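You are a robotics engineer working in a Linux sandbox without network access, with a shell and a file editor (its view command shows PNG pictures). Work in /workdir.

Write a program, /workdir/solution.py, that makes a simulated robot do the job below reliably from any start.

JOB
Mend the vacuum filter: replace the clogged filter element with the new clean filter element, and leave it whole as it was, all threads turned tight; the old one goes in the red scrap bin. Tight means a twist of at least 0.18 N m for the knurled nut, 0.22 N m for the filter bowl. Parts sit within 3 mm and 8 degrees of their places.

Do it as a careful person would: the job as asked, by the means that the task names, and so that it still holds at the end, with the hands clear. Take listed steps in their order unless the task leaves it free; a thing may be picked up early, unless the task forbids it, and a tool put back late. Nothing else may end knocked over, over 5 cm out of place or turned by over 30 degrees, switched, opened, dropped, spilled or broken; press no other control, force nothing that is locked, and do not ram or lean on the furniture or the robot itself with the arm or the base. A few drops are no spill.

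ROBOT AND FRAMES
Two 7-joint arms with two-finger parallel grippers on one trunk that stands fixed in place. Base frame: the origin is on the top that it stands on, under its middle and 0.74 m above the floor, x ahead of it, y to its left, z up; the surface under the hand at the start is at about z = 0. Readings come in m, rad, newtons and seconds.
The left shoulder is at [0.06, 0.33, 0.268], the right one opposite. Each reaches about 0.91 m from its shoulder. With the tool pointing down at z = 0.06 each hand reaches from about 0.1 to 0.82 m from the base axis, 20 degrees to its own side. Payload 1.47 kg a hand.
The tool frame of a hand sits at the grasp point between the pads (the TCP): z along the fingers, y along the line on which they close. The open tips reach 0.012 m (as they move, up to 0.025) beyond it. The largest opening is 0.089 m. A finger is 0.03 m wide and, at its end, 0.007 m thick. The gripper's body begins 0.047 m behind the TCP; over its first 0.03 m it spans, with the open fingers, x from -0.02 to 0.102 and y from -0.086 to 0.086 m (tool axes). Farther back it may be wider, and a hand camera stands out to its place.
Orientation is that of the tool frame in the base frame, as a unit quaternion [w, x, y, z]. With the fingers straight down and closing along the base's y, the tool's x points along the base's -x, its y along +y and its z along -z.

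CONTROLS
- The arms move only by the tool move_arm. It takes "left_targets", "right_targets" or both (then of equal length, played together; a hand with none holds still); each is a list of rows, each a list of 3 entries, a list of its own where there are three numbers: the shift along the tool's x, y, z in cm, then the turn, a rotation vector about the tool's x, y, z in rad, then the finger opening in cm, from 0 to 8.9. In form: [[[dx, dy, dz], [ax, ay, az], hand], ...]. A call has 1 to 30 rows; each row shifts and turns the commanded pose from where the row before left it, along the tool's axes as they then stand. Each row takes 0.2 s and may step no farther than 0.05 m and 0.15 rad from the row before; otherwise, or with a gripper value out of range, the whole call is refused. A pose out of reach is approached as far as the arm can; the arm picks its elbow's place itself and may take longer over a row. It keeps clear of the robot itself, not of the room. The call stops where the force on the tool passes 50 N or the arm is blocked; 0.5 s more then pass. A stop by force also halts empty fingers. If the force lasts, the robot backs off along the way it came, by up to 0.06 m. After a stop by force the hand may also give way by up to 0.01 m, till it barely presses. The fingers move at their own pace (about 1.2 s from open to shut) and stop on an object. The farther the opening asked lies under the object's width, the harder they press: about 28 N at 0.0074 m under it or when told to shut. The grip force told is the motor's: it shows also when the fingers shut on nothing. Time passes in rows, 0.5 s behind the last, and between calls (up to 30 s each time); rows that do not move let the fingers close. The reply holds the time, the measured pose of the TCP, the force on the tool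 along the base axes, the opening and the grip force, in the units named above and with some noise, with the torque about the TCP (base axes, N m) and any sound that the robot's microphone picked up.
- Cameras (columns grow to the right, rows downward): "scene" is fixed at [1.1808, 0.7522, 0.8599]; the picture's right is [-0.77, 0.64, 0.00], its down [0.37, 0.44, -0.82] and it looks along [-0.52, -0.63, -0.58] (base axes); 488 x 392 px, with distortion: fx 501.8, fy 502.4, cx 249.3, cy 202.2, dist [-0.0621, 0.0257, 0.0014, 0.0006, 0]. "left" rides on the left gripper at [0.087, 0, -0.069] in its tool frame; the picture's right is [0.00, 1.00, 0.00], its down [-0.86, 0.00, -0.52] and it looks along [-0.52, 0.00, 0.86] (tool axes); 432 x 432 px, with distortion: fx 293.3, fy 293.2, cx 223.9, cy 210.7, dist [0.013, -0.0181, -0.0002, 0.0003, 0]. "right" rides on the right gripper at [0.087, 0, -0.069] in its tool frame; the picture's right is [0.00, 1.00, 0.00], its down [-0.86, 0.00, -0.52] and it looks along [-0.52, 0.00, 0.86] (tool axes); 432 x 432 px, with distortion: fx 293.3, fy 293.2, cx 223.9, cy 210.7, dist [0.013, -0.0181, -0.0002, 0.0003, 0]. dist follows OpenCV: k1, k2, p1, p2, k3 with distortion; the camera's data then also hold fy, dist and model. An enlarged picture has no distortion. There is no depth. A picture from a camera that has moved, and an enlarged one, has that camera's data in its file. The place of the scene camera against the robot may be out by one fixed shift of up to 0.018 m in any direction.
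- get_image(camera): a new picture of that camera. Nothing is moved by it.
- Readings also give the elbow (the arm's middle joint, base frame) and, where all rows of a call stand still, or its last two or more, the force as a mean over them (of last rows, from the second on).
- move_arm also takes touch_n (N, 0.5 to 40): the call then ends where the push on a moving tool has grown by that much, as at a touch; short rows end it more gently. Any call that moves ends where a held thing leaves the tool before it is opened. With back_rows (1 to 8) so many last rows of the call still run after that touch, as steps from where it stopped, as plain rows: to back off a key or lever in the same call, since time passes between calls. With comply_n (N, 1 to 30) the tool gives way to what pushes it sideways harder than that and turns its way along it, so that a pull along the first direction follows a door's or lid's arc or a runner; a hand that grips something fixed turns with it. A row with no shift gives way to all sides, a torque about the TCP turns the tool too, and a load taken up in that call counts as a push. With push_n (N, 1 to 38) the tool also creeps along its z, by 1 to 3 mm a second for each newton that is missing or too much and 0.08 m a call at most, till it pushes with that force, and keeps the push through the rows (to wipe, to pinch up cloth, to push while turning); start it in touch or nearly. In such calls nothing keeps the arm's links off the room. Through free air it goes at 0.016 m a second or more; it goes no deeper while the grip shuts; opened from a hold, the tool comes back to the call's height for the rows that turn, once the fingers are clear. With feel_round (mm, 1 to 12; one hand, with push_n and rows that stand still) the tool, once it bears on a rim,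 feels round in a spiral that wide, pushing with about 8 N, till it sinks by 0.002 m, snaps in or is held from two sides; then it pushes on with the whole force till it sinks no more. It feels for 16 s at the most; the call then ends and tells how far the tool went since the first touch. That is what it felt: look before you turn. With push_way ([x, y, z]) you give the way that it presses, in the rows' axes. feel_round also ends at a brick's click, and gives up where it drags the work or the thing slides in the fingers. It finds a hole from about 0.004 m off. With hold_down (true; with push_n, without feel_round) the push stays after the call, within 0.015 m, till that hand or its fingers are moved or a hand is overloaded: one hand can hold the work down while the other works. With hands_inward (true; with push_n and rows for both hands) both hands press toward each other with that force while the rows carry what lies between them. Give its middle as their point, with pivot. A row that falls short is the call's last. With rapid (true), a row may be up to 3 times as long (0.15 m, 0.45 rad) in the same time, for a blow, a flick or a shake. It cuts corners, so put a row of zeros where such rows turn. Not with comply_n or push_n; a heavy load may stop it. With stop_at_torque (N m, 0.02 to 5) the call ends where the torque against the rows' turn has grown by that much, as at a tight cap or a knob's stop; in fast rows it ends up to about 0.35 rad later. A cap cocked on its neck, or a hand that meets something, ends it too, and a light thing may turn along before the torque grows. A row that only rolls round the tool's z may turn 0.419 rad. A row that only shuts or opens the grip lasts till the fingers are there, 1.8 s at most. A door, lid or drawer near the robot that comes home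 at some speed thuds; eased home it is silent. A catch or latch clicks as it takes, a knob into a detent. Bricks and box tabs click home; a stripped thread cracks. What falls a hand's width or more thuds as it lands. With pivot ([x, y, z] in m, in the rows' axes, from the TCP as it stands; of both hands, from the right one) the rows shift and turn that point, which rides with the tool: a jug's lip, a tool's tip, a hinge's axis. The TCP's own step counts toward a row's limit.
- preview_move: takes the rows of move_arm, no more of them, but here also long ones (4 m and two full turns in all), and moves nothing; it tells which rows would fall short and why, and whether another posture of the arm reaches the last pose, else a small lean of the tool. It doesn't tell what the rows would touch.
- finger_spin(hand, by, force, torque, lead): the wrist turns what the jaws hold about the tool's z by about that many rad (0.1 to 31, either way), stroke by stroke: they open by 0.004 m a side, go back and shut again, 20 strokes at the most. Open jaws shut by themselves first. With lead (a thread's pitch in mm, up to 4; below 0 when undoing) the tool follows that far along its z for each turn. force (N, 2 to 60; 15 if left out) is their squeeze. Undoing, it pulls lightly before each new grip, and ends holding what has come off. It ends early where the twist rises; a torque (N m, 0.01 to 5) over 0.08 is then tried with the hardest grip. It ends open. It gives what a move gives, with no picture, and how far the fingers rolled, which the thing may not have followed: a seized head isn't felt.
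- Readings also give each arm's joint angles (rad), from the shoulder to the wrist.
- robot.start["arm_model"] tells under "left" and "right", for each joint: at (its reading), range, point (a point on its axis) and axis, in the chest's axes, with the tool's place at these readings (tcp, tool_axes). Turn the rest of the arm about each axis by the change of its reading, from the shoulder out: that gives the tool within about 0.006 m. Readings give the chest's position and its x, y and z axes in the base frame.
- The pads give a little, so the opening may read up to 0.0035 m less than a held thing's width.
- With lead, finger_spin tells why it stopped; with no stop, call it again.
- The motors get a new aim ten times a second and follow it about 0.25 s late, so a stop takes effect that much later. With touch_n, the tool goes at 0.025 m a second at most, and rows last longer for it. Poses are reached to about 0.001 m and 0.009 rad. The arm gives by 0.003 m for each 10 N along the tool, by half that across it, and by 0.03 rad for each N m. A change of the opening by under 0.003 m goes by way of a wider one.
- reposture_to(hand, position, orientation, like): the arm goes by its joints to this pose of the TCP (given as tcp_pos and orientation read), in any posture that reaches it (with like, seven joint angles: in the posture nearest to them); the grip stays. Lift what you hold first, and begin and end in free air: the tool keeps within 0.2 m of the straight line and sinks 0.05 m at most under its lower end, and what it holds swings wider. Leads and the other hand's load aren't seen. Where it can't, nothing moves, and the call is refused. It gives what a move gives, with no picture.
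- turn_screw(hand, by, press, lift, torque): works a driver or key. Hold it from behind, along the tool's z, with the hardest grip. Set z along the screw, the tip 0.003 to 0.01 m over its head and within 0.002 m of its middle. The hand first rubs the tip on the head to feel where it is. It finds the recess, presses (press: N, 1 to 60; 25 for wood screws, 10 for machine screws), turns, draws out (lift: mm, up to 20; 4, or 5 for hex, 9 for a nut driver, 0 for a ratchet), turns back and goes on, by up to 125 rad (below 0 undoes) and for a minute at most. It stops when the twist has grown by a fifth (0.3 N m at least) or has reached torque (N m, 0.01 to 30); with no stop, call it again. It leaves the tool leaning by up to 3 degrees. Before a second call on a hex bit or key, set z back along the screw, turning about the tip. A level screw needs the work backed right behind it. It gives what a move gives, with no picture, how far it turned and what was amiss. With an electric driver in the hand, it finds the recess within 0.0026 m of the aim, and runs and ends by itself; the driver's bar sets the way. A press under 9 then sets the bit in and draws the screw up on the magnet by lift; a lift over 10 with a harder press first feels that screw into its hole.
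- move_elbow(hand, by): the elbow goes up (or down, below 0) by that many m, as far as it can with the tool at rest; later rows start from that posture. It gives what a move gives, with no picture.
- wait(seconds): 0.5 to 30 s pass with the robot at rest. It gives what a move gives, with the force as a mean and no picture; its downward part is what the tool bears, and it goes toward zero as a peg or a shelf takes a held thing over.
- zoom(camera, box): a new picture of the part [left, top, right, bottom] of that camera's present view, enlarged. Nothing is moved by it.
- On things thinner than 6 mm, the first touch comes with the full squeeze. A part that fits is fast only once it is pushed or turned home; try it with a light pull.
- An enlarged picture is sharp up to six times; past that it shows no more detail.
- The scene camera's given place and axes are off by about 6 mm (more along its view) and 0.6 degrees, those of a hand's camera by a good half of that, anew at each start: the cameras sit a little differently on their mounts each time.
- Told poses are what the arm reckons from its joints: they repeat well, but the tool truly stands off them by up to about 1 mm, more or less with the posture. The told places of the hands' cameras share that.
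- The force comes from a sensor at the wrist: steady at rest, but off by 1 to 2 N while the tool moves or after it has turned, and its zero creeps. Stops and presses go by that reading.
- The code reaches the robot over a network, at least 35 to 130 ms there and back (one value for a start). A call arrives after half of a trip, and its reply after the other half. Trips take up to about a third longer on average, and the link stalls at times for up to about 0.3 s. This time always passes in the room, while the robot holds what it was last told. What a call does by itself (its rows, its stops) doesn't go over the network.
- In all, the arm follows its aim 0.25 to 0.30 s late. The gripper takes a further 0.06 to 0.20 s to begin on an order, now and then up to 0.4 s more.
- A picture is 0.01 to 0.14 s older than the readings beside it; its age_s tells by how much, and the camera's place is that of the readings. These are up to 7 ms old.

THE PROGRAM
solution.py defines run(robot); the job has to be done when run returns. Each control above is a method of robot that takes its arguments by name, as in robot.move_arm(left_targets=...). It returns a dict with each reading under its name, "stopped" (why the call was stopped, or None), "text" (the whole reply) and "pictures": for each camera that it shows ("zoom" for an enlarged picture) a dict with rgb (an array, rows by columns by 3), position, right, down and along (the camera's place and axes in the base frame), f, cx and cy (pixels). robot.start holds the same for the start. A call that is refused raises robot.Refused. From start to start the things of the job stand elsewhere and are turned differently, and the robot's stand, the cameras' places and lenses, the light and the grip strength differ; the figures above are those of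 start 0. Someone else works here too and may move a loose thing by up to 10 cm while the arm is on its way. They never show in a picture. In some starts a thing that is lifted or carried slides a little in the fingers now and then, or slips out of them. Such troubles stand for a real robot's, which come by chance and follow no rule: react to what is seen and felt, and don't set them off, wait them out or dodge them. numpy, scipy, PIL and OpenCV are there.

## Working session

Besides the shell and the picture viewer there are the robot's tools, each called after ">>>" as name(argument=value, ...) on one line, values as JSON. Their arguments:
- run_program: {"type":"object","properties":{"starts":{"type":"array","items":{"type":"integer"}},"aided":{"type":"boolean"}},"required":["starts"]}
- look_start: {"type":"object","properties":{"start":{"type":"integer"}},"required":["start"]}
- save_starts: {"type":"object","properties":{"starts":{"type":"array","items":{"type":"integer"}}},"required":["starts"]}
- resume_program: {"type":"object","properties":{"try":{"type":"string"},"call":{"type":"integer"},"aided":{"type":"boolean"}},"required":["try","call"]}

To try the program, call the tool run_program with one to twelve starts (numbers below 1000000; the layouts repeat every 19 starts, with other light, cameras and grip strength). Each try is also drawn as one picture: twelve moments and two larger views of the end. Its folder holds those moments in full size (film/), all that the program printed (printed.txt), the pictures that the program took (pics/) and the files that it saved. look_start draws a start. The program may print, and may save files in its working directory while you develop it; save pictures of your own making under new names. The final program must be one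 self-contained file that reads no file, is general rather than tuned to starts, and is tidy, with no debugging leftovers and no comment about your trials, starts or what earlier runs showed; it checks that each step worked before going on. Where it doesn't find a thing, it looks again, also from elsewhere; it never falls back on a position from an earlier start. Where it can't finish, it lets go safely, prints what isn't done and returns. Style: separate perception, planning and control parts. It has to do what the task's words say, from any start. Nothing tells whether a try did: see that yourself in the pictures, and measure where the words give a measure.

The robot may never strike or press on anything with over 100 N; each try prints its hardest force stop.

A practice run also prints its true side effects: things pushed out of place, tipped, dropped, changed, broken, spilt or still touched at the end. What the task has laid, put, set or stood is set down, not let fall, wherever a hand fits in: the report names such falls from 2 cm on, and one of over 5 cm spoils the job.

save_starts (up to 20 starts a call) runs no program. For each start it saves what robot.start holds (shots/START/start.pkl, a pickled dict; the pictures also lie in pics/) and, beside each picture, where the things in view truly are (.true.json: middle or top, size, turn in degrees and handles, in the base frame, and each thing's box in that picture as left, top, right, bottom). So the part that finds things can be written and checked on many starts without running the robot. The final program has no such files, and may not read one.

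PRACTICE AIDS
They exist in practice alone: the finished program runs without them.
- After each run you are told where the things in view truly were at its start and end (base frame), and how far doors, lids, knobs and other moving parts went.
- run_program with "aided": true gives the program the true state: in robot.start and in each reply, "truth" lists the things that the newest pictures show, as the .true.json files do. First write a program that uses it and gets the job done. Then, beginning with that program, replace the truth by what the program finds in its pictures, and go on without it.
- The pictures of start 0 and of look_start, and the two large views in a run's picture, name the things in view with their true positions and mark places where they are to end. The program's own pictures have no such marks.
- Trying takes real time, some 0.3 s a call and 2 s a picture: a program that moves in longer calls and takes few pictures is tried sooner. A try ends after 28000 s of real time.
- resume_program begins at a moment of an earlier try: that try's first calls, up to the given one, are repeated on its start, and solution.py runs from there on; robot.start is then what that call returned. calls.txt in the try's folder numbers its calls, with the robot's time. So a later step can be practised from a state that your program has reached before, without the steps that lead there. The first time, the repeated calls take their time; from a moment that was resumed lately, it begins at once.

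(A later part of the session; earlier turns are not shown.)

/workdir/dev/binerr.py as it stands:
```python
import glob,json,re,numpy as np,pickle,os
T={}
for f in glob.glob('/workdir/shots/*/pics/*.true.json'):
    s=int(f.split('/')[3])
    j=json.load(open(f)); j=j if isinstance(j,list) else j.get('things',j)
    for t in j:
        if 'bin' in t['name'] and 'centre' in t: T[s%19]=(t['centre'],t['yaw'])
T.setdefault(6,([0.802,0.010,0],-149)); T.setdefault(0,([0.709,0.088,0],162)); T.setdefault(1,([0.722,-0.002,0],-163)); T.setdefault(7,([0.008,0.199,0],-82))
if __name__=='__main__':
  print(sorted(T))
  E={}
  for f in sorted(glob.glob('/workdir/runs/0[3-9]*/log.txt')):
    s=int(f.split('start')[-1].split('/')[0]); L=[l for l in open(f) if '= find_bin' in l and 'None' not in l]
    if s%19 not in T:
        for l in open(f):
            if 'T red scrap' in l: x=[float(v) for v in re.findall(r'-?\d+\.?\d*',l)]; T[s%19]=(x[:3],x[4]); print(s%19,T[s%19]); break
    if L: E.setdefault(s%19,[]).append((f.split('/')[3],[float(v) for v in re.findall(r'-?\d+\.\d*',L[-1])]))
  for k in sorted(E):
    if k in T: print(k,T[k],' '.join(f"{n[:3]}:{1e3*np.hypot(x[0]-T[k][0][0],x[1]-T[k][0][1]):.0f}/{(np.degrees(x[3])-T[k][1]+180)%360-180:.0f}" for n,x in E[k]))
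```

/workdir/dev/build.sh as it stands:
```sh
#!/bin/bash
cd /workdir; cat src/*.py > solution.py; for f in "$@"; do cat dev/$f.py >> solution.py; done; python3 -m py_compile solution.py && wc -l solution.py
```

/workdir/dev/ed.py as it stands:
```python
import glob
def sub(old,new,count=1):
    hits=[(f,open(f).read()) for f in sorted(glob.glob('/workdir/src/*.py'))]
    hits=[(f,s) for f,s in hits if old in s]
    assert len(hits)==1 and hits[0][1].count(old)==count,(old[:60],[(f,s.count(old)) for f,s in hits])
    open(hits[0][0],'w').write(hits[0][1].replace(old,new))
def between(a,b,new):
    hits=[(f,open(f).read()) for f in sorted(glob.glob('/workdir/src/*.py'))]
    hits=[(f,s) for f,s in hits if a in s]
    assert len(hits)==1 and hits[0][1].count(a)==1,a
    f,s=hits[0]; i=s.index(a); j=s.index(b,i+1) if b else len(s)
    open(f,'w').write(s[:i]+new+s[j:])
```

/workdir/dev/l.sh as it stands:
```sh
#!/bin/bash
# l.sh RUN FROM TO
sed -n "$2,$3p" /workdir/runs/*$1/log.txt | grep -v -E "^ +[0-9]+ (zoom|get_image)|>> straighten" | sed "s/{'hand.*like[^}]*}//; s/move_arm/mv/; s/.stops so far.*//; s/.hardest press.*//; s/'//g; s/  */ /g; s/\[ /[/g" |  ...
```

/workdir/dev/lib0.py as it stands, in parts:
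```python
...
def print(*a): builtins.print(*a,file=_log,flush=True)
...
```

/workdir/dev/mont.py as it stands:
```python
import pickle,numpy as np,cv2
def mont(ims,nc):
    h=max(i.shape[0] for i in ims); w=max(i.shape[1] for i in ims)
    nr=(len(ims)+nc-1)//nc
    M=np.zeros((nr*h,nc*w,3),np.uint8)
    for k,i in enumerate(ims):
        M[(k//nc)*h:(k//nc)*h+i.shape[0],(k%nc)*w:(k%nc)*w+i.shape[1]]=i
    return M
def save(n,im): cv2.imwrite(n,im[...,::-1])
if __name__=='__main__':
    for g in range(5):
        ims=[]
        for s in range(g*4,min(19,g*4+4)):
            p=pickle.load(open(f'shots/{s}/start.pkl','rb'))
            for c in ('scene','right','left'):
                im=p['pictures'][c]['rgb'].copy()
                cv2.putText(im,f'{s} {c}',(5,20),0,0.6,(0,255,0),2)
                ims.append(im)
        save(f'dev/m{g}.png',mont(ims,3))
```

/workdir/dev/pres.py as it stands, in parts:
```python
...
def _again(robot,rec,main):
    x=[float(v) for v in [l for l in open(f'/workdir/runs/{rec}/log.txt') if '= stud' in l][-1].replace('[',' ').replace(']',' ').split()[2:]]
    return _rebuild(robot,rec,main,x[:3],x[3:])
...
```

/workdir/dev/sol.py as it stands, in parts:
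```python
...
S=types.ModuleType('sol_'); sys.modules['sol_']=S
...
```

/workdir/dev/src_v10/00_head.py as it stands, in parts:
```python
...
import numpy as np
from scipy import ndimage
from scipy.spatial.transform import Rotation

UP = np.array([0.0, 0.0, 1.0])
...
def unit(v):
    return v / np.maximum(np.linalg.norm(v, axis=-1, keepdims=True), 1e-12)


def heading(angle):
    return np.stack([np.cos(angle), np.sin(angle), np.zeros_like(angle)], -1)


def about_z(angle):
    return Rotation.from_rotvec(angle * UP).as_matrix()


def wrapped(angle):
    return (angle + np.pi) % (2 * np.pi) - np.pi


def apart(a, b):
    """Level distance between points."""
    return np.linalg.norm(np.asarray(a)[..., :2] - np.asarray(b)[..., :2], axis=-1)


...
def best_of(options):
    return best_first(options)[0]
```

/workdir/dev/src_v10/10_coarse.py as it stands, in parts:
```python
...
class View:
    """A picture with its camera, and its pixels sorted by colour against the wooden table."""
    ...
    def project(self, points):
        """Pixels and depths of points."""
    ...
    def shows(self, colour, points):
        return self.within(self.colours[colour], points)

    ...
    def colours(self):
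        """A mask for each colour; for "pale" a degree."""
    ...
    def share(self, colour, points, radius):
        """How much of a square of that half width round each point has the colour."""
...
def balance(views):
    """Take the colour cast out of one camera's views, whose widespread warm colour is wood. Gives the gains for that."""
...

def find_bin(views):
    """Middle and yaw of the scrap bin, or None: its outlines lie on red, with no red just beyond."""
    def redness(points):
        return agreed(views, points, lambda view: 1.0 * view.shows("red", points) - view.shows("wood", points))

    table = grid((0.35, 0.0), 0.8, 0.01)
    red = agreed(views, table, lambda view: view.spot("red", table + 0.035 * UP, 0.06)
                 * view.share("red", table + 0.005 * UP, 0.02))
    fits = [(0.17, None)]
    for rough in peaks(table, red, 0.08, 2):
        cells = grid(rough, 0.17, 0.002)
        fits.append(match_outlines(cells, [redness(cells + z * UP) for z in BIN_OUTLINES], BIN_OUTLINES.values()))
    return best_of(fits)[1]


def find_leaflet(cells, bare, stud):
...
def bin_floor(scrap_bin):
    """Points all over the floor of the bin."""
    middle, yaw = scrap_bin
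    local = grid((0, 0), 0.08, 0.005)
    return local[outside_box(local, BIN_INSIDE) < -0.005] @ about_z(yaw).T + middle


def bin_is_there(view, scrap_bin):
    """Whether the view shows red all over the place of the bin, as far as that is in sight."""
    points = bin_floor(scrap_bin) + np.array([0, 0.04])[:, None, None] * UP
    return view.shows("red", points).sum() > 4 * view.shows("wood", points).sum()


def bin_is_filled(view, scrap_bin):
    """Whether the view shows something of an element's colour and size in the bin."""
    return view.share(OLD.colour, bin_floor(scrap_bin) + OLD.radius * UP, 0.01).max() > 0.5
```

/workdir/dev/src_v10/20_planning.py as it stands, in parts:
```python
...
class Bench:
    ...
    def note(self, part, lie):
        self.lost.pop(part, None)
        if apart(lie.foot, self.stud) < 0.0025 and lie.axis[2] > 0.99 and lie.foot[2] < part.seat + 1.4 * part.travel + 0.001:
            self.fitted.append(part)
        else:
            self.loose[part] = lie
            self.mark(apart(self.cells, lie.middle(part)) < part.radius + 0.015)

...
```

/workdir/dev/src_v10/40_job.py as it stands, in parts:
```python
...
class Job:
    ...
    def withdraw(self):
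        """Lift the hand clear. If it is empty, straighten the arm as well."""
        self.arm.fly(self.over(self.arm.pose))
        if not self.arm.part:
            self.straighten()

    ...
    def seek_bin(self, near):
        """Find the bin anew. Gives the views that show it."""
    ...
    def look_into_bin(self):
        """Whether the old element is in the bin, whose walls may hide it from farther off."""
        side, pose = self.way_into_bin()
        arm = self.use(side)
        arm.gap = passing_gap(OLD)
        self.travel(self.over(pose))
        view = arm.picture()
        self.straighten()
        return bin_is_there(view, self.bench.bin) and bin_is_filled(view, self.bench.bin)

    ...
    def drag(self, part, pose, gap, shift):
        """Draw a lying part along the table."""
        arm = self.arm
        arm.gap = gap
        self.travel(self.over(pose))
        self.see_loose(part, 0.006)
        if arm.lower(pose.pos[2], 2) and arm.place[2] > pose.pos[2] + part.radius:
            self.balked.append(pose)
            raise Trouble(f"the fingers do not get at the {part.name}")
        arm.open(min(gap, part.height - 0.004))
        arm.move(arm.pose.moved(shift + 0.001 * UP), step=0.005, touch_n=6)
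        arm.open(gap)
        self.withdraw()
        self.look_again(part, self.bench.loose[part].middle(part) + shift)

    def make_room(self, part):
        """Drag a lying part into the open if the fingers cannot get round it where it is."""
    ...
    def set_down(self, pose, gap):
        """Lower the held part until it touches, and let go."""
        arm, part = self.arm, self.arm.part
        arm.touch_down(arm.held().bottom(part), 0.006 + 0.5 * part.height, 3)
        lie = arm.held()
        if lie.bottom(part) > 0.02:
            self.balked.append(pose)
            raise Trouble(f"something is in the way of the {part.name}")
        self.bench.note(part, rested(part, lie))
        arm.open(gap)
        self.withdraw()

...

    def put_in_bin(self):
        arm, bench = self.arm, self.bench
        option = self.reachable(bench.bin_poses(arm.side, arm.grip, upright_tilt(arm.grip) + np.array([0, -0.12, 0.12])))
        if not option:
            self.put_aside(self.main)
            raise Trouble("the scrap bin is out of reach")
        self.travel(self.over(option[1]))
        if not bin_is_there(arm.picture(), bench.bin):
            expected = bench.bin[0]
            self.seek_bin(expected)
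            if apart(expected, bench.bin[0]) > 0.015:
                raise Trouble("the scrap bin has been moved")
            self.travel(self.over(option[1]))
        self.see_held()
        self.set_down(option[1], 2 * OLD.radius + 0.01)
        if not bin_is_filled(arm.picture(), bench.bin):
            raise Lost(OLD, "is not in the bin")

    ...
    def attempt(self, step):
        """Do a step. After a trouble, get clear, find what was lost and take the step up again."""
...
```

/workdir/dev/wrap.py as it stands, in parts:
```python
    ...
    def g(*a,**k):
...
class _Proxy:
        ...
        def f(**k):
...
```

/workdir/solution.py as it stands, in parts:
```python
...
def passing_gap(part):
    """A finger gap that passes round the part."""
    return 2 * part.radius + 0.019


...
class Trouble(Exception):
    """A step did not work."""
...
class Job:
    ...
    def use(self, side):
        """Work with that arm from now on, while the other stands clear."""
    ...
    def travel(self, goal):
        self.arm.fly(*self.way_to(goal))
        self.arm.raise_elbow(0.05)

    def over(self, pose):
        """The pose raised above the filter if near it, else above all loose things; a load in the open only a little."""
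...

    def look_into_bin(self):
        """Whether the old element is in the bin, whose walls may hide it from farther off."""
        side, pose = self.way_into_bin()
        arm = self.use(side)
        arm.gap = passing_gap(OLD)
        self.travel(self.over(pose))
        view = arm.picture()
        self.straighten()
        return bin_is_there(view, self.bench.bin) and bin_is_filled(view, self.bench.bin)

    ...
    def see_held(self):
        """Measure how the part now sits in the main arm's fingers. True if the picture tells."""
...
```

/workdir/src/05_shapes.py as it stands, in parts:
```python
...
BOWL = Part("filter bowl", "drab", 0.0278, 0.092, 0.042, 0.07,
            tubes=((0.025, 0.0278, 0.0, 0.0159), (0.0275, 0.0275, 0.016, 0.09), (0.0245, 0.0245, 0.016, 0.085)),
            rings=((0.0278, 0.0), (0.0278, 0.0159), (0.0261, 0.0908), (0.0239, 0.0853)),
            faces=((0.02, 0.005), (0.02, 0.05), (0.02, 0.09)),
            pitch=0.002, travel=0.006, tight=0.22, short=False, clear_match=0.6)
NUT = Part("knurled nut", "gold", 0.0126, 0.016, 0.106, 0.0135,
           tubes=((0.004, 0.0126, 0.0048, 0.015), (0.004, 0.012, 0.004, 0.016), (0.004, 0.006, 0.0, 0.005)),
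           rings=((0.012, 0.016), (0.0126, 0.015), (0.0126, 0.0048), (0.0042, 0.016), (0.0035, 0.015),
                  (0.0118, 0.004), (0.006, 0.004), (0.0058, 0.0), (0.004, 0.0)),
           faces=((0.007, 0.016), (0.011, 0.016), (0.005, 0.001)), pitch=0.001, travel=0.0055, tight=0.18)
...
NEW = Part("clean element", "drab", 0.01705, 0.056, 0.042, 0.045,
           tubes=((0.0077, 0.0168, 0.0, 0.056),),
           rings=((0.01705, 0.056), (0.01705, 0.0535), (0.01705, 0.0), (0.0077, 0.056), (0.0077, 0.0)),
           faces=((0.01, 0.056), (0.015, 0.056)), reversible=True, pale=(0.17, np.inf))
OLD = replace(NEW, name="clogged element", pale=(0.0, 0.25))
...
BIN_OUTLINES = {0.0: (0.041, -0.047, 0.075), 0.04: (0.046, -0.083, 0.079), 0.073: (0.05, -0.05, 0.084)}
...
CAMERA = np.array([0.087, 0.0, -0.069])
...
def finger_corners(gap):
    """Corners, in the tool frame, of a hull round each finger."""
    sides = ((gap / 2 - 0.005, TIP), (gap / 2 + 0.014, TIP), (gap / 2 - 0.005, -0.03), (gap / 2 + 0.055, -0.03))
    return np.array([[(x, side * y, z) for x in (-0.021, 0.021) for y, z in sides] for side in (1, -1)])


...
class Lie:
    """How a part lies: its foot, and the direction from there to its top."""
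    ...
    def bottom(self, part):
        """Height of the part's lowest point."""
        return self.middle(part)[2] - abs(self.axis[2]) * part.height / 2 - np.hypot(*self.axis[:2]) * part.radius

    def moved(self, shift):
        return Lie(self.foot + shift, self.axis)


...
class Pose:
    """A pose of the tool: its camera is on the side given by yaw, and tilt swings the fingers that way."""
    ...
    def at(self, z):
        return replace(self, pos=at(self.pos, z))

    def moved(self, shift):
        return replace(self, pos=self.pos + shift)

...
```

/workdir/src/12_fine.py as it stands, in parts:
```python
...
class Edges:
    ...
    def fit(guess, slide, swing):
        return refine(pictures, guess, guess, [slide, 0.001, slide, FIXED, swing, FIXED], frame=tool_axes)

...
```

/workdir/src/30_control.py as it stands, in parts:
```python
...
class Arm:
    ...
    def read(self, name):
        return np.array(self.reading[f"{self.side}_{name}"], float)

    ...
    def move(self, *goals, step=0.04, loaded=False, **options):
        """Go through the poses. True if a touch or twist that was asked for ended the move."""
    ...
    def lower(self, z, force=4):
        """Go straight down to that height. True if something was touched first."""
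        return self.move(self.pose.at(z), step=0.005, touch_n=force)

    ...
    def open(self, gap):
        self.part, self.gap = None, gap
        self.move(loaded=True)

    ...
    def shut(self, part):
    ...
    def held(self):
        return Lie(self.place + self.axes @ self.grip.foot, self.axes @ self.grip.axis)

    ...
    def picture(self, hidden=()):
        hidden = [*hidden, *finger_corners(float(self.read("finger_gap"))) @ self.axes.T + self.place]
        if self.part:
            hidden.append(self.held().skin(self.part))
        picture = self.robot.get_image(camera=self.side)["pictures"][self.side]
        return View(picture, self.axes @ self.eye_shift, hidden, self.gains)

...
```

```bash
cd /workdir && cat > dev/e58.py <<'E'
from ed import *
sub('''def find_bin(views):
    """Middle and yaw of the scrap bin, or None: its outlines lie on red, with no red just beyond."""
''','''def bin_silhouette(view, scrap_bin, margin=0.0):
    """Mask of the pixels that the bin, made wider by the margin, would fill."""
    middle, yaw = scrap_bin
    corners = [(side * (width + margin), y, z) for z, (width, front, back) in BIN_OUTLINES.items()
               for side in (1, -1) for y in (front - margin, back + margin)]
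    pixels = view.project(corners @ about_z(yaw).T + middle)[0]
    return view.clear * cv2.fillConvexPoly(np.zeros_like(view.clear), cv2.convexHull(np.int32(16 * pixels)), 1, shift=4)


def fit_bin(views, rough):
    """Middle and yaw near the rough place at which the bin's silhouettes take in the most red and the least else."""
    views = [view for view in views if bin_silhouette(view, (rough, 0.0))[view.colours["red"]].any()]
    costs = [np.where(view.colours["red"], -1.0, np.where(view.colours["wood"], 1.0, 0.2)) for view in views]

    def misfit(guess):
        return sum(cost[bin_silhouette(view, (at(guess, 0), guess[2])) > 0].sum() for view, cost in zip(views, costs))

    fits = []
    for yaw in np.arange(8) * np.pi / 4:
        simplex = at(rough, yaw) + np.eye(4, 3) * [0.02, 0.02, 0.3]
        fits.append(optimize.minimize(misfit, simplex[0], method="Nelder-Mead",
                                      options={"initial_simplex": simplex, "xatol": 0.005, "fatol": 5}))
    best = min(fits, key=lambda fit: fit.fun).x
    return at(best, 0), best[2]


def find_bin(views):
    """Middle and yaw of the scrap bin, or None: its outlines lie on red, with no red just beyond."""
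''')
sub('''BIN_OUTLINES.values()))
    return best_of(fits)[1]
''','''BIN_OUTLINES.values()))
    found = best_of(fits)[1]
    return found and fit_bin(views, found[0])
''')
sub("from scipy import ndimage\n","from scipy import ndimage, optimize\n")
E
(cd dev && python3 e58.py)
cat > dev/t41.py <<'E'
from sol import *
import json
from binerr import T
T[13]=([0.744, 0.066, 0.038], -159.0);T[18]=([0.866, 0.062, 0.038], 164.0);T[16]=([0.746, 0.077, 0.038], -159.0)
CA=np.array([[0,1,0],[-.857,0,-.515],[-.515,0,.857]])
def load(f,gap=.089,gains=1.0):
    p=json.load(open(f[:-3]+'json')); p['rgb']=cv2.imread(f)[...,::-1]
    R=np.array([p[k] for k in('right','down','along')]).T@CA; pos=np.array(p['position'])-R@CAMERA
    return View(p,0,finger_corners(gap)@R.T+pos,gains)
def wide(d): return [f for f in sorted(glob.glob(d+'/pics/*.png')) if '/000_' not in f and 'zoom' not in f]
def survey(d):
    fs=wide(d)[:11]
    if len(fs)<11 or not all('left' in f for f in fs[:4]) or not all('right' in f for f in fs[4:8]): return None,None
    vs=[load(f) for f in fs[:8]]; g={'left':balance(vs[:4]),'right':balance(vs[4:])}
    return vs+[load(f,gains=g['left' if 'left' in f else 'right']) for f in fs[8:]],g
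def err(b,k): return (1e3*apart(b[0],T[k][0]),(np.degrees(b[1])-T[k][1]+180)%360-180)
if __name__=='__main__':
    seen=set(); E={}; fb=S.fit_bin
    for d in sorted(glob.glob('/workdir/runs/0[3-9]*'))[int(sys.argv[1])::2]:
        s=int(d.split('start')[-1])
        if s in seen: continue
        vs,_=survey(d)
        if not vs: continue
        seen.add(s); t=time.time(); b=find_bin(vs)
        E.setdefault(s%19,[]).append('None' if not b else '%.0f/%.0f'%err(b,s%19)+(f'[{s}]' if err(b,s%19)[0]>12 or abs(err(b,s%19)[1])>8 else ''))
    for k in sorted(E): print(k,*E[k])
    print(time.time()-t)
E
cd dev; (python3 t41.py 0 > /tmp/a.txt 2>&1 & python3 t41.py 1 > /tmp/b.txt 2>&1; wait); sort -n -s /tmp/a.txt /tmp/b.txt
```

```text
0 8/3 3/3 3/3 4/1 6/1 5/1
0 3/2 3/2
1 1/2
1 3/2 1/2 5/-1 1/3 3/2 5/2 4/2
2 2/-1 3/-1 7/0 4/2 4/-1 4/-0
2 4/-1
3 4/0 4/3 0/1 4/2 0/0 3/1
3.5660929679870605
3.6749839782714844
4 3/-1 3/-0 4/0 4/-1 2/-0
4 2/-0
5 6/3
5 3/0 5/1 2/2
6 6/-0 7/-0 4/-0 4/-1
6 8/0 4/2
7 8/0 5/-0
7 4/0 3/1 5/4 5/0 8/0 5/0 5/2
8 3/1 5/1 3/0 5/1 2/1
8 4/1
9 6/2 3/0 3/-0 2/-0 3/1
9 3/-0 3/0 4/0 3/0
10 2/1 4/-1 6/2
10 2/1 2/3
11 3/1 3/0
11 3/1 2/1 5/0 5/0 5/-0
12 3/1 3/-0 5/0 2/0
12 4/-2 4/-2
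13 4/2 4/1 2/4
13 4/3 3/1 5/1
14 4/-2 4/-2 6/-0
14 2/0 3/-0 2/-2
15 4/2 3/2 4/0
15 4/1 4/2
16 7/-0 5/1 5/1 1/1
16 2/1
17 1/2
17 4/1 1/1
18 6/1
18 3/1 5/1 5/1 6/1 3/1
```

```bash
cd /workdir && cat > dev/t42.py <<'E'
from t41 import *
out=[]
for d in sorted(glob.glob('/workdir/runs/0[3-9]*')):
    s=int(d.split('start')[-1]); k=s%19; fs=wide(d)
    if len(fs)<13: continue
    rng=np.random.default_rng(s)
    b=(at(T[k][0],0)+0.007*heading(rng.uniform(0,7)),np.radians(T[k][1]+rng.uniform(-4,4)))
    g={sd:balance([load(f) for f in fs[:8] if sd in f]) for sd in('left','right') if any(sd in f for f in fs[:8])}
    for f in fs[11:]:
        sd='left' if 'left' in f else 'right'
        p=json.load(open(f[:-3]+'json'))
        if sd not in g or p['position'][2]>0.33 or apart(p['position'],b[0])>.15: continue
        v=load(f,.044,g[sd]); red=v.colours['red']&(v.clear>0)
        out.append((red[bin_silhouette(v,b,0.015)==0].sum()/max(red.sum(),1),red[bin_silhouette(v,b,-0.015)>0].mean(),bin_is_there(v,b),f[14:]))
print(len(out))
for o in sorted(out)[::-1][:25]: print('%.3f %.2f %s %s'%o)
E
cd dev; python3 t42.py
```

```text
230
0.424 0.52 True 065_start367/pics/199_left.png
0.398 0.54 True 064_start367/pics/199_left.png
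0.025 0.83 True 047_start313/pics/222_left.png
0.024 0.90 True 047_start313/pics/216_left.png
0.016 0.84 True 047_start308/pics/260_right.png
0.008 0.99 True 061_start5023/pics/442_left.png
0.008 0.85 True 058_start5011/pics/282_right.png
0.007 0.87 True 049_start323/pics/259_left.png
0.006 0.87 True 064_start368/pics/245_left.png
0.006 0.83 True 047_start312/pics/360_right.png
0.006 0.83 True 049_start323/pics/264_left.png
0.006 0.59 True 065_start367/pics/193_left.png
0.006 0.60 True 064_start367/pics/193_left.png
0.006 1.00 True 039_start292/pics/276_left.png
0.005 0.99 True 054_start323/pics/049_left.png
0.005 0.99 True 054_start323/pics/050_left.png
0.005 0.73 True 038_start286/pics/196_left.png
0.005 0.82 True 050_start345/pics/205_right.png
0.005 0.85 True 050_start343/pics/196_left.png
0.004 0.86 True 064_start364/pics/208_right.png
0.004 0.81 True 049_start327/pics/199_right.png
0.004 0.85 True 049_start327/pics/194_right.png
0.003 0.87 True 050_start345/pics/199_right.png
0.003 0.88 True 058_start5011/pics/277_right.png
0.003 0.79 True 064_start362/pics/194_left.png
```

```bash
cd /workdir && cat > dev/e59.py <<'E'
from ed import *
between('def bin_is_there(','def bin_is_filled(','''def bin_is_there(view, scrap_bin):
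    """Whether the view shows red all over the place of the bin, as far as that is in sight, and little beyond it."""
    points, red = bin_floor(scrap_bin) + np.array([0, 0.04])[:, None, None] * UP, view.colours["red"] * view.clear
    covered = view.shows("red", points).sum() > 4 * view.shows("wood", points).sum()
    return covered and (red * bin_silhouette(view, scrap_bin, 0.015)).sum() > 0.87 * red.sum()


''')
sub('''        """Lower the held part until it touches, and let go."""''','''        """Lower the held part until it touches, and let go. Gives the height of the tool at that."""''')
sub('''        lie = arm.held()
        if lie.bottom(part) > 0.02:''','''        lie, z = arm.held(), arm.pose.pos[2]
        if lie.bottom(part) > 0.02:''')
sub('''        arm.open(gap)
        self.withdraw()

    def put_aside''','''        arm.open(gap)
        self.withdraw()
        return z

    def put_aside''')
sub('''    def put_in_bin(self):''','''    def shed_bin(self, z):
        """Put back a bin that has come up on the opened fingers, and let the element go with them less deep in it."""
        arm = self.arm
        arm.lower(z)
        arm.shut(OLD)
        arm.move(arm.pose.moved(0.007 * UP))
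        arm.open(2 * OLD.radius + 0.005)
        self.withdraw()

    def put_in_bin(self):''')
sub('''        self.set_down(option[1], 2 * OLD.radius + 0.01)
        if not bin_is_filled(arm.picture(), bench.bin):
''','''        z = self.set_down(option[1], 2 * OLD.radius + 0.01)
        view = arm.picture()
        if not bin_is_there(view, bench.bin):
            self.shed_bin(z)
            view = arm.picture()
        if not bin_is_filled(view, bench.bin):
''')
sub('''        return bin_is_there(view, self.bench.bin) and bin_is_filled(view, self.bench.bin)''','''        return bin_is_filled(view, self.bench.bin)''')
sub('''    """Whether the view shows something of an element's colour and size in the bin."""
    return view.share(OLD.colour, bin_floor(scrap_bin) + OLD.radius * UP, 0.01).max() > 0.5''','''    """Whether the view shows the bin in its place, with something of an element's colour and size in it."""
    return bin_is_there(view, scrap_bin) and view.share(OLD.colour, bin_floor(scrap_bin) + OLD.radius * UP, 0.01).max() > 0.5''')
sub('''            expected = bench.bin[0]
            self.seek_bin(expected)
            if apart(expected, bench.bin[0]) > 0.015:''','''            middle, yaw = bench.bin
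            self.seek_bin(middle)
            if apart(middle, bench.bin[0]) > 0.015 or abs(wrapped(yaw - bench.bin[1])) > 0.2:''')
E
cat dev/ed.py; cd dev && python3 e59.py; cd ..; grep -n -A12 "^def bin_is_there" src/10_coarse.py; grep -n -A36 "def shed_bin" src/40_job.py
cat > dev/p367.py <<'E'
def _held(robot,b_):
    job,b=_again(robot,'065_start367','left'); b.note(NEW,_up(.441,.005)); b.note(NUT,_up(.42,-.1)); b.note(BOWL,_up(.53,.13))
    if b_: b.bin=b_
    a=job.arm; a.part=OLD; a.grip=Lie(np.array([-.0287,0,.0467]),unit(np.array([.645,0,-.764]))); a.gap=2*OLD.radius-.01
    return job,b
E
cat > dev/p367a.py <<'E'
def run(robot):
    job,b=_held(robot,None)
    b.bin_poses=lambda *a:[(0,Pose(np.array([.8231,-.018,.0712]),-.81,.7))]
    job.attempt(job.scrap); job.attempt(job.stand_clear)
E
cat > dev/p367b.py <<'E'
def run(robot):
    job,b=_held(robot,(np.array([.838,-.01,0]),2.0944))
    job.attempt(job.scrap); job.attempt(job.stand_clear)
E
dev/build.sh wrap pres p367 p367a
```

```text
import glob
def sub(old,new,count=1):
    hits=[(f,open(f).read()) for f in sorted(glob.glob('/workdir/src/*.py'))]
    hits=[(f,s) for f,s in hits if old in s]
    assert len(hits)==1 and hits[0][1].count(old)==count,(old[:60],[(f,s.count(old)) for f,s in hits])
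    open(hits[0][0],'w').write(hits[0][1].replace(old,new))
def between(a,b,new):
    hits=[(f,open(f).read()) for f in sorted(glob.glob('/workdir/src/*.py'))]
    hits=[(f,s) for f,s in hits if a in s]
    assert len(hits)==1 and hits[0][1].count(a)==1,a
    f,s=hits[0]; i=s.index(a); j=s.index(b,i+1) if b else len(s)
    open(f,'w').write(s[:i]+new+s[j:])
216:def bin_is_there(view, scrap_bin):
217-    """Whether the view shows red all over the place of the bin, as far as that is in sight, and little beyond it."""
218-    points, red = bin_floor(scrap_bin) + np.array([0, 0.04])[:, None, None] * UP, view.colours["red"] * view.clear
219-    covered = view.shows("red", points).sum() > 4 * view.shows("wood", points).sum()
220-    return covered and (red * bin_silhouette(view, scrap_bin, 0.015)).sum() > 0.87 * red.sum()
221-
222-
223-def bin_is_filled(view, scrap_bin):
224-    """Whether the view shows the bin in its place, with something of an element's colour and size in it."""
225-    return bin_is_there(view, scrap_bin) and view.share(OLD.colour, bin_floor(scrap_bin) + OLD.radius * UP, 0.01).max() > 0.5
385:    def shed_bin(self, z):
386-        """Put back a bin that has come up on the opened fingers, and let the element go with them less deep in it."""
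387-        arm = self.arm
388-        arm.lower(z)
389-        arm.shut(OLD)
390-        arm.move(arm.pose.moved(0.007 * UP))
391-        arm.open(2 * OLD.radius + 0.005)
392-        self.withdraw()
393-
394-    def put_in_bin(self):
395-        arm, bench = self.arm, self.bench
396-        option = self.reachable(bench.bin_poses(arm.side, arm.grip, upright_tilt(arm.grip) + np.array([0, -0.12, 0.12])))
397-        if not option:
398-            self.put_aside(self.main)
399-            raise Trouble("the scrap bin is out of reach")
400-        self.travel(self.over(option[1]))
401-        if not bin_is_there(arm.picture(), bench.bin):
402-            middle, yaw = bench.bin
403-            self.seek_bin(middle)
404-            if apart(middle, bench.bin[0]) > 0.015 or abs(wrapped(yaw - bench.bin[1])) > 0.2:
405-                raise Trouble("the scrap bin has been moved")
406-            self.travel(self.over(option[1]))
407-        self.see_held()
408-        z = self.set_down(option[1], 2 * OLD.radius + 0.01)
409-        view = arm.picture()
410-        if not bin_is_there(view, bench.bin):
411-            self.shed_bin(z)
412-            view = arm.picture()
413-        if not bin_is_filled(view, bench.bin):
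414-            raise Lost(OLD, "is not in the bin")
415-
416-    # ---- on the filter
417-
418-    def grip_pose(self, part, foot_z, yaw, tilt=0.0):
419-        return pose_with(PAD * UP, at(self.bench.stud, foot_z + part.hold), yaw, tilt)
420-
421-    def middle_yaw(self):
2033 solution.py
```

>>> resume_program(try="065_start367", call=160, aided=true)

```text
start 367: the program ran to its end; ended at 303 s after 15 calls; force stops 0; side effects: none; picture: runs/066_start367/film.png
truly, at the start (base frame, m): clean filter element middle [0.441, 0.005, 0.028], turned 81.0 degrees; baffle cap middle [0.58, -0.04, 0.1], turned 180.0 degrees; knurled nut middle [0.58, -0.04, 0.114], turned 180.0 degrees; filter bowl middle [0.58, -0.04, 0.088], turned 180.0 degrees; clogged filter element middle [0.58, -0.04, 0.07], turned -180.0 degrees; red scrap bin top [0.809, -0.001, 0.003], turned -149.0 degrees; leaflet middle [0.703, -0.243, 0.133], turned 171.0 degrees
truly, at the end (base frame, m): clean filter element middle [0.441, 0.005, 0.028], turned 81.0 degrees; baffle cap middle [0.4, 0.11, 0.006], turned -177.0 degrees; knurled nut middle [0.42, -0.1, 0.008], turned 118.0 degrees; filter bowl middle [0.53, 0.13, 0.046], turned -36.0 degrees; clogged filter element middle [0.83, -0.024, 0.031], turned 101.0 degrees; red scrap bin top [0.81, 0.0, 0.003], turned -148.0 degrees; red scrap bin middle [0.803, 0.011, 0.038], turned -148.0 degrees; leaflet middle [0.703, -0.243, 0.133], turned 171.0 degrees
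```

```bash
cd /workdir && W=150 dev/l.sh 066_start367 1 99; dev/build.sh wrap pres p367 p367b
```

```text
 = fit_bin [[0.838 -0.01 0. ]] [[0.7988 0.013 0. ],3.6567] 0.7s
 = find_bin [] [[0.7988 0.013 0. ],3.6567] 2.7s
>> scrap []
>> put_in_bin []
 T clean filter element [0.441, 0.005, 0.028] tilt 0 yaw 81.0 [0.0, 0.056]
 T baffle cap [0.4, 0.11, 0.006] tilt 0 yaw -177.0 [0.0, 0.012]
 T knurled nut [0.42, -0.1, 0.008] tilt 0 yaw 118.0 [0.0, 0.016]
 T filter bowl [0.53, 0.13, 0.046] tilt 0 yaw -36.0 [0.0, 0.092]
 T clogged filter element [0.829, -0.024, 0.138] tilt 0 yaw 100.0 [0.11, 0.166]
 T red scrap bin [0.803, 0.01, 0.038] tilt 0 yaw -149.0 [0.0, 0.075]
 T leaflet [0.703, -0.243, 0.133] tilt 0 yaw 171.0 [0.0, 0.265]
 = reachable [[0,Pose[823.1 -18. 71.2],-0.81,0.70]] [0,Pose[823.1 -18. 71.2],-0.81,0.70] 0.0s
 2 282.3 l mv 3 [822.9 -18.2 165.6] F [0.2, -0.1, 0.3] Tz -0.01 gap 0.0338 25.5 q [0.3 1.1 0.2 0.8 0.2 0.6 -0.6] el 0.03 
 = fit_held [clogged element] [0.9026,Lie[829.2 -24.9 110.7][-0. -0. 1.]] 0.5s
>> take [clogged element,Lie[829.2 -24.9 110.7][-0. -0. 1.]]
 = grip Lie[-28.5 0. 47.9][0.65 -0. -0.76]
>> set_down [Pose[823.1 -18. 71.2],-0.81,0.70,0.0441]
 5 288.9 l mv 30 {touch_n: 3} [823.9 -18.6 58.1] F [-0.1, 0.2, 0.6] Tz 0.01 gap 0.0338 24.8 q [0.3 1.3 0.2 0.8 0.2 0.5 -0.7] el 0.03 {stopped: 26 (lef
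 T clogged filter element [0.83, -0.024, 0.031] tilt 0 yaw 100.0 [0.003, 0.059]
 6 290.1 l mv 1 [823.7 -18. 58.7] F [0.5, 0.3, 1.5] Tz 0.0 gap 0.0433 0.0 q [0.3 1.3 0.2 0.8 0.2 0.5 -0.7] el 0.03 
 T clogged filter element [0.831, -0.024, 0.032] tilt 1 yaw 101.0 [0.003, 0.06]
 T red scrap bin [0.804, 0.01, 0.038] tilt 1 yaw -148.0 [0.0, 0.076]
 7 291.4 l mv 2 [823.4 -18.2 126.5] F [-0.4, 0.1, -1.5] Tz 0.02 gap 0.0433 0.1 q [0.3 1.1 0.2 0.9 0.2 0.5 -0.6] el 0.03 
 T clogged filter element [0.83, -0.024, 0.099] tilt 1 yaw 101.0 [0.071, 0.128]
 T red scrap bin [0.803, 0.01, 0.106] tilt 1 yaw -148.0 [0.067, 0.144]
 = set_down [Pose[823.1 -18. 71.2],-0.81,0.70] 0.0581 0.1s
 T clogged filter element [0.831, -0.024, 0.1] tilt 1 yaw 101.0 [0.071, 0.128]
>> shed_bin [0.0581]
 9 294.9 l mv 14 {touch_n: 4} [823.2 -17. 59. ] F [0.4, -0.4, 0.4] Tz 0.03 gap 0.0433 0.0 q [0.3 1.3 0.3 0.8 0.2 0.4 -0.7] el 0.03 
 T clogged filter element [0.83, -0.023, 0.032] tilt 1 yaw 101.0 [0.004, 0.06]
 T red scrap bin [0.803, 0.011, 0.038] tilt 1 yaw -148.0 [0.0, 0.077]
 10 296.1 l mv 1 [823.1 -17.2 57.8] F [-0.2, -0.2, 0.1] Tz 0.04 gap 0.0338 24.7 q [0.3 1.3 0.3 0.8 0.2 0.4 -0.7] el 0.03 
 T clogged filter element [0.83, -0.024, 0.031] tilt 0 yaw 101.0 [0.003, 0.059]
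 T red scrap bin [0.803, 0.011, 0.038] tilt 0 yaw -148.0 [0.0, 0.075]
 11 296.9 l mv 1 [822.8 -16.8 64.9] F [0.1, -0.3, -0.3] Tz 0.03 gap 0.0338 24.6 q [0.3 1.3 0.3 0.8 0.2 0.5 -0.7] el 0.03 
 T clogged filter element [0.83, -0.024, 0.038] tilt 0 yaw 101.0 [0.01, 0.066]
 12 298.0 l mv 1 [822.9 -16.9 64.9] F [-0.1, -0.3, -0.1] Tz 0.04 gap 0.0388 0.1 q [0.3 1.3 0.3 0.8 0.2 0.4 -0.7] el 0.03 
 T clogged filter element [0.83, -0.024, 0.031] tilt 0 yaw 101.0 [0.003, 0.059]
 13 299.1 l mv 2 [822.8 -17.2 126.3] F [0.0, 0.1, 0.3] Tz 0.0 gap 0.0388 0.0 q [0.3 1.1 0.2 0.9 0.2 0.5 -0.6] el 0.03 
 = filled 1.0
>> stand_clear []
 15 303.4 l mv 17 [605.2 82.1 309.9] F [0.1, 0.6, -0.5] Tz 0.0 gap 0.0388 0.1 q [0.4 0.4 0.1 1.2 -0. 1.5 -0.4] el 0.01 
2032 solution.py
```

>>> resume_program(try="065_start367", call=160, aided=true)

```text
start 367: the program ran to its end; ended at 319 s after 22 calls; force stops 0; side effects: none; picture: runs/067_start367/film.png
truly, at the start (base frame, m): clean filter element middle [0.441, 0.005, 0.028], turned 81.0 degrees; baffle cap middle [0.58, -0.04, 0.1], turned 180.0 degrees; knurled nut middle [0.58, -0.04, 0.114], turned 180.0 degrees; filter bowl middle [0.58, -0.04, 0.088], turned 180.0 degrees; clogged filter element middle [0.58, -0.04, 0.07], turned -180.0 degrees; red scrap bin top [0.809, -0.001, 0.003], turned -149.0 degrees; leaflet middle [0.703, -0.243, 0.133], turned 171.0 degrees
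truly, at the end (base frame, m): clean filter element middle [0.441, 0.005, 0.028], turned 81.0 degrees; baffle cap middle [0.4, 0.11, 0.006], turned -177.0 degrees; knurled nut middle [0.42, -0.1, 0.008], turned 118.0 degrees; filter bowl middle [0.53, 0.13, 0.046], turned -36.0 degrees; clogged filter element middle [0.81, 0.006, 0.031], turned 157.0 degrees; red scrap bin top [0.808, -0.003, 0.003], turned -149.0 degrees; red scrap bin middle [0.802, 0.009, 0.038], turned -149.0 degrees; leaflet middle [0.703, -0.243, 0.133], turned 171.0 degrees
!! put_in_bin the scrap bin has been moved
```

```bash
cd /workdir && cat > dev/nudge.py <<'E'
import glob,re,sys,numpy as np
n=0
for f in sorted(glob.glob(f'/workdir/runs/{sys.argv[1]}/log.txt')):
    L=open(f).read().split('\n'); n+=any('T leaflet' in l for l in L)
    for name in('red scrap bin','leaflet'):
        X=[(i,[float(v) for v in re.findall(r'-?\d+\.?\d*',l)]) for i,l in enumerate(L) if 'T '+name in l]
        if len(X)>1:
            d=[np.linalg.norm(np.subtract(x[:3],X[0][1][:3])) for _,x in X]
            if max(d)>.002: print(f.split('/')[3],name,'%.0f mm'%(1e3*max(d)),'turn',X[-1][1][4]-X[0][1][4],'line',X[int(np.argmax(np.array(d)>.002))][0])
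print(n,'runs')
E
python3 dev/nudge.py '0[3-9]*'; python3 - <<'E'
import cv2,glob,numpy as np
rows=[]
for r in('034_start222','064_start361','051_start351'):
    fs=sorted(glob.glob(f'/workdir/runs/{r}/film/*.png')); rows.append(np.hstack([cv2.resize(cv2.imread(fs[i]),None,fx=.65,fy=.65) for i in(0,-4,-1)]))
cv2.imwrite('/workdir/dev/m.png',np.vstack(rows))
E
```

```text
033_start222 leaflet 3 mm turn 0.0 line 1415
034_start213 red scrap bin 2 mm turn 1.0 line 439
034_start222 red scrap bin 20 mm turn 3.0 line 462
047_start311 red scrap bin 5 mm turn 0.0 line 570
047_start312 red scrap bin 2 mm turn 1.0 line 367
047_start313 red scrap bin 14 mm turn -1.0 line 221
055_start360 leaflet 5 mm turn -1.0 line 61
058_start5015 red scrap bin 12 mm turn 1.0 line 375
059_start5015 red scrap bin 5 mm turn -1.0 line 137
061_start5019 red scrap bin 2 mm turn 0.0 line 836
061_start5029 red scrap bin 4 mm turn -2.0 line 292
065_start367 red scrap bin 67 mm turn 1.0 line 301
066_start367 red scrap bin 68 mm turn 1.0 line 26
49 runs
```

View /workdir/dev/m.png

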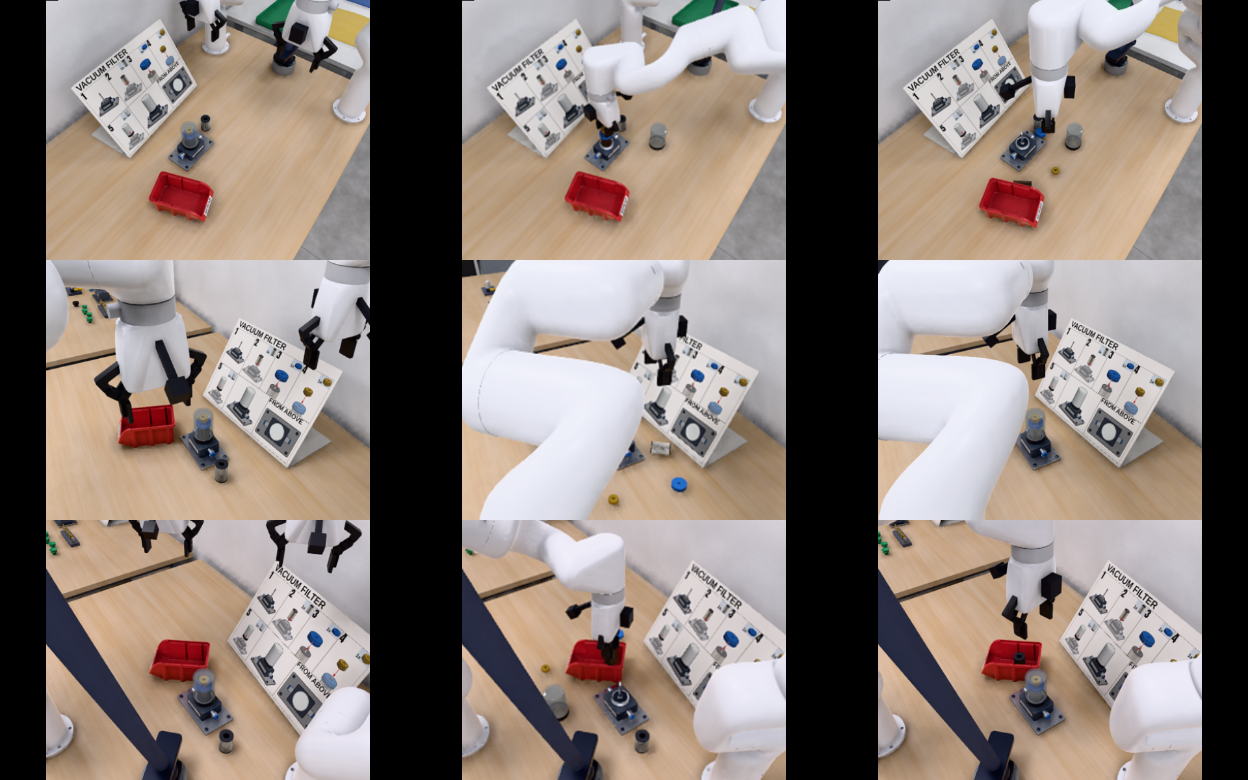

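```bash
cd /workdir && cat > dev/e60.py <<'E'
from ed import *
sub('''    """Whether the view shows the bin in its place, with something of an element's colour and size in it."""
    return bin_is_there(view, scrap_bin) and view.share(OLD.colour, bin_floor(scrap_bin) + OLD.radius * UP, 0.01).max() > 0.5''','''    """Whether the view shows something of an element's colour and size in the bin."""
    return view.share(OLD.colour, bin_floor(scrap_bin) + OLD.radius * UP, 0.01).max() > 0.5''')
sub('''    def look_into_bin(self):''','''    def go_over_bin(self, pose):
        """Go over a pose in the bin, and make sure that the bin is still there. Gives the view from above."""
        middle, yaw = self.bench.bin
        self.travel(self.over(pose))
        view = self.arm.picture()
        if not bin_is_there(view, self.bench.bin):
            self.seek_bin(middle)
            if apart(middle, self.bench.bin[0]) > 0.015 or abs(wrapped(yaw - self.bench.bin[1])) > 0.2:
                raise Trouble("the scrap bin has been moved")
            self.travel(self.over(pose))
        return view

    def look_into_bin(self):''')
sub('''        arm = self.use(side)
        arm.gap = passing_gap(OLD)
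        self.travel(self.over(pose))
        view = arm.picture()
''','''        self.use(side).gap = passing_gap(OLD)
        view = self.go_over_bin(pose)
''')
between('''        self.travel(self.over(option[1]))
        if not bin_is_there(arm.picture()''','''        self.see_held()
        z = ''','''        self.go_over_bin(option[1])
''')
E
cd dev && python3 e60.py; cd ..; dev/build.sh; grep -n -A24 "def go_over_bin" solution.py; grep -n -A17 "def put_in_bin" solution.py; awk 'length>130' solution.py; cp solution.py dev/final_v11.py; cp -r src dev/src_v11; md5sum solution.py; python3 -c "print([(s,s%19) for s in range(373,400)])"
```

```text
1925 solution.py
1496:    def go_over_bin(self, pose):
1497-        """Go over a pose in the bin, and make sure that the bin is still there. Gives the view from above."""
1498-        middle, yaw = self.bench.bin
1499-        self.travel(self.over(pose))
1500-        view = self.arm.picture()
1501-        if not bin_is_there(view, self.bench.bin):
1502-            self.seek_bin(middle)
1503-            if apart(middle, self.bench.bin[0]) > 0.015 or abs(wrapped(yaw - self.bench.bin[1])) > 0.2:
1504-                raise Trouble("the scrap bin has been moved")
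1505-            self.travel(self.over(pose))
1506-        return view
1507-
1508-    def look_into_bin(self):
1509-        """Whether the old element is in the bin, whose walls may hide it from farther off."""
1510-        side, pose = self.way_into_bin()
1511-        self.use(side).gap = passing_gap(OLD)
1512-        view = self.go_over_bin(pose)
1513-        self.straighten()
1514-        return bin_is_filled(view, self.bench.bin)
1515-
1516-    def examine(self, part, middle):
1517-        """Look from three sides at a place where the part may be. Gives the best match and lie."""
1518-        arm, bench = self.arm, self.bench
1519-        place = bench.lookout(arm.side, middle)
1520-        poses = {swing: Pose(place, bearing(arm.side, place) + swing) for swing in SWINGS[1:-1]}
1699:    def put_in_bin(self):
1700-        arm, bench = self.arm, self.bench
1701-        option = self.reachable(bench.bin_poses(arm.side, arm.grip, upright_tilt(arm.grip) + np.array([0, -0.12, 0.12])))
1702-        if not option:
1703-            self.put_aside(self.main)
1704-            raise Trouble("the scrap bin is out of reach")
1705-        self.go_over_bin(option[1])
1706-        self.see_held()
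1707-        z = self.set_down(option[1], 2 * OLD.radius + 0.01)
1708-        view = arm.picture()
1709-        if not bin_is_there(view, bench.bin):
1710-            self.shed_bin(z)
1711-            view = arm.picture()
1712-        if not bin_is_filled(view, bench.bin):
1713-            raise Lost(OLD, "is not in the bin")
1714-
1715-    # ---- on the filter
1716-
a5cf3dca6fcaa161daadf4a585c53909  solution.py
[(373, 12), (374, 13), (375, 14), (376, 15), (377, 16), (378, 17), (379, 18), (380, 0), (381, 1), (382, 2), (383, 3), (384, 4), (385, 5), (386, 6), (387, 7), (388, 8), (389, 9), (390, 10), (391, 11), (392, 12), (393, 13), (394, 14), (395, 15), (396, 16), (397, 17), (398, 18), (399, 0)]
```

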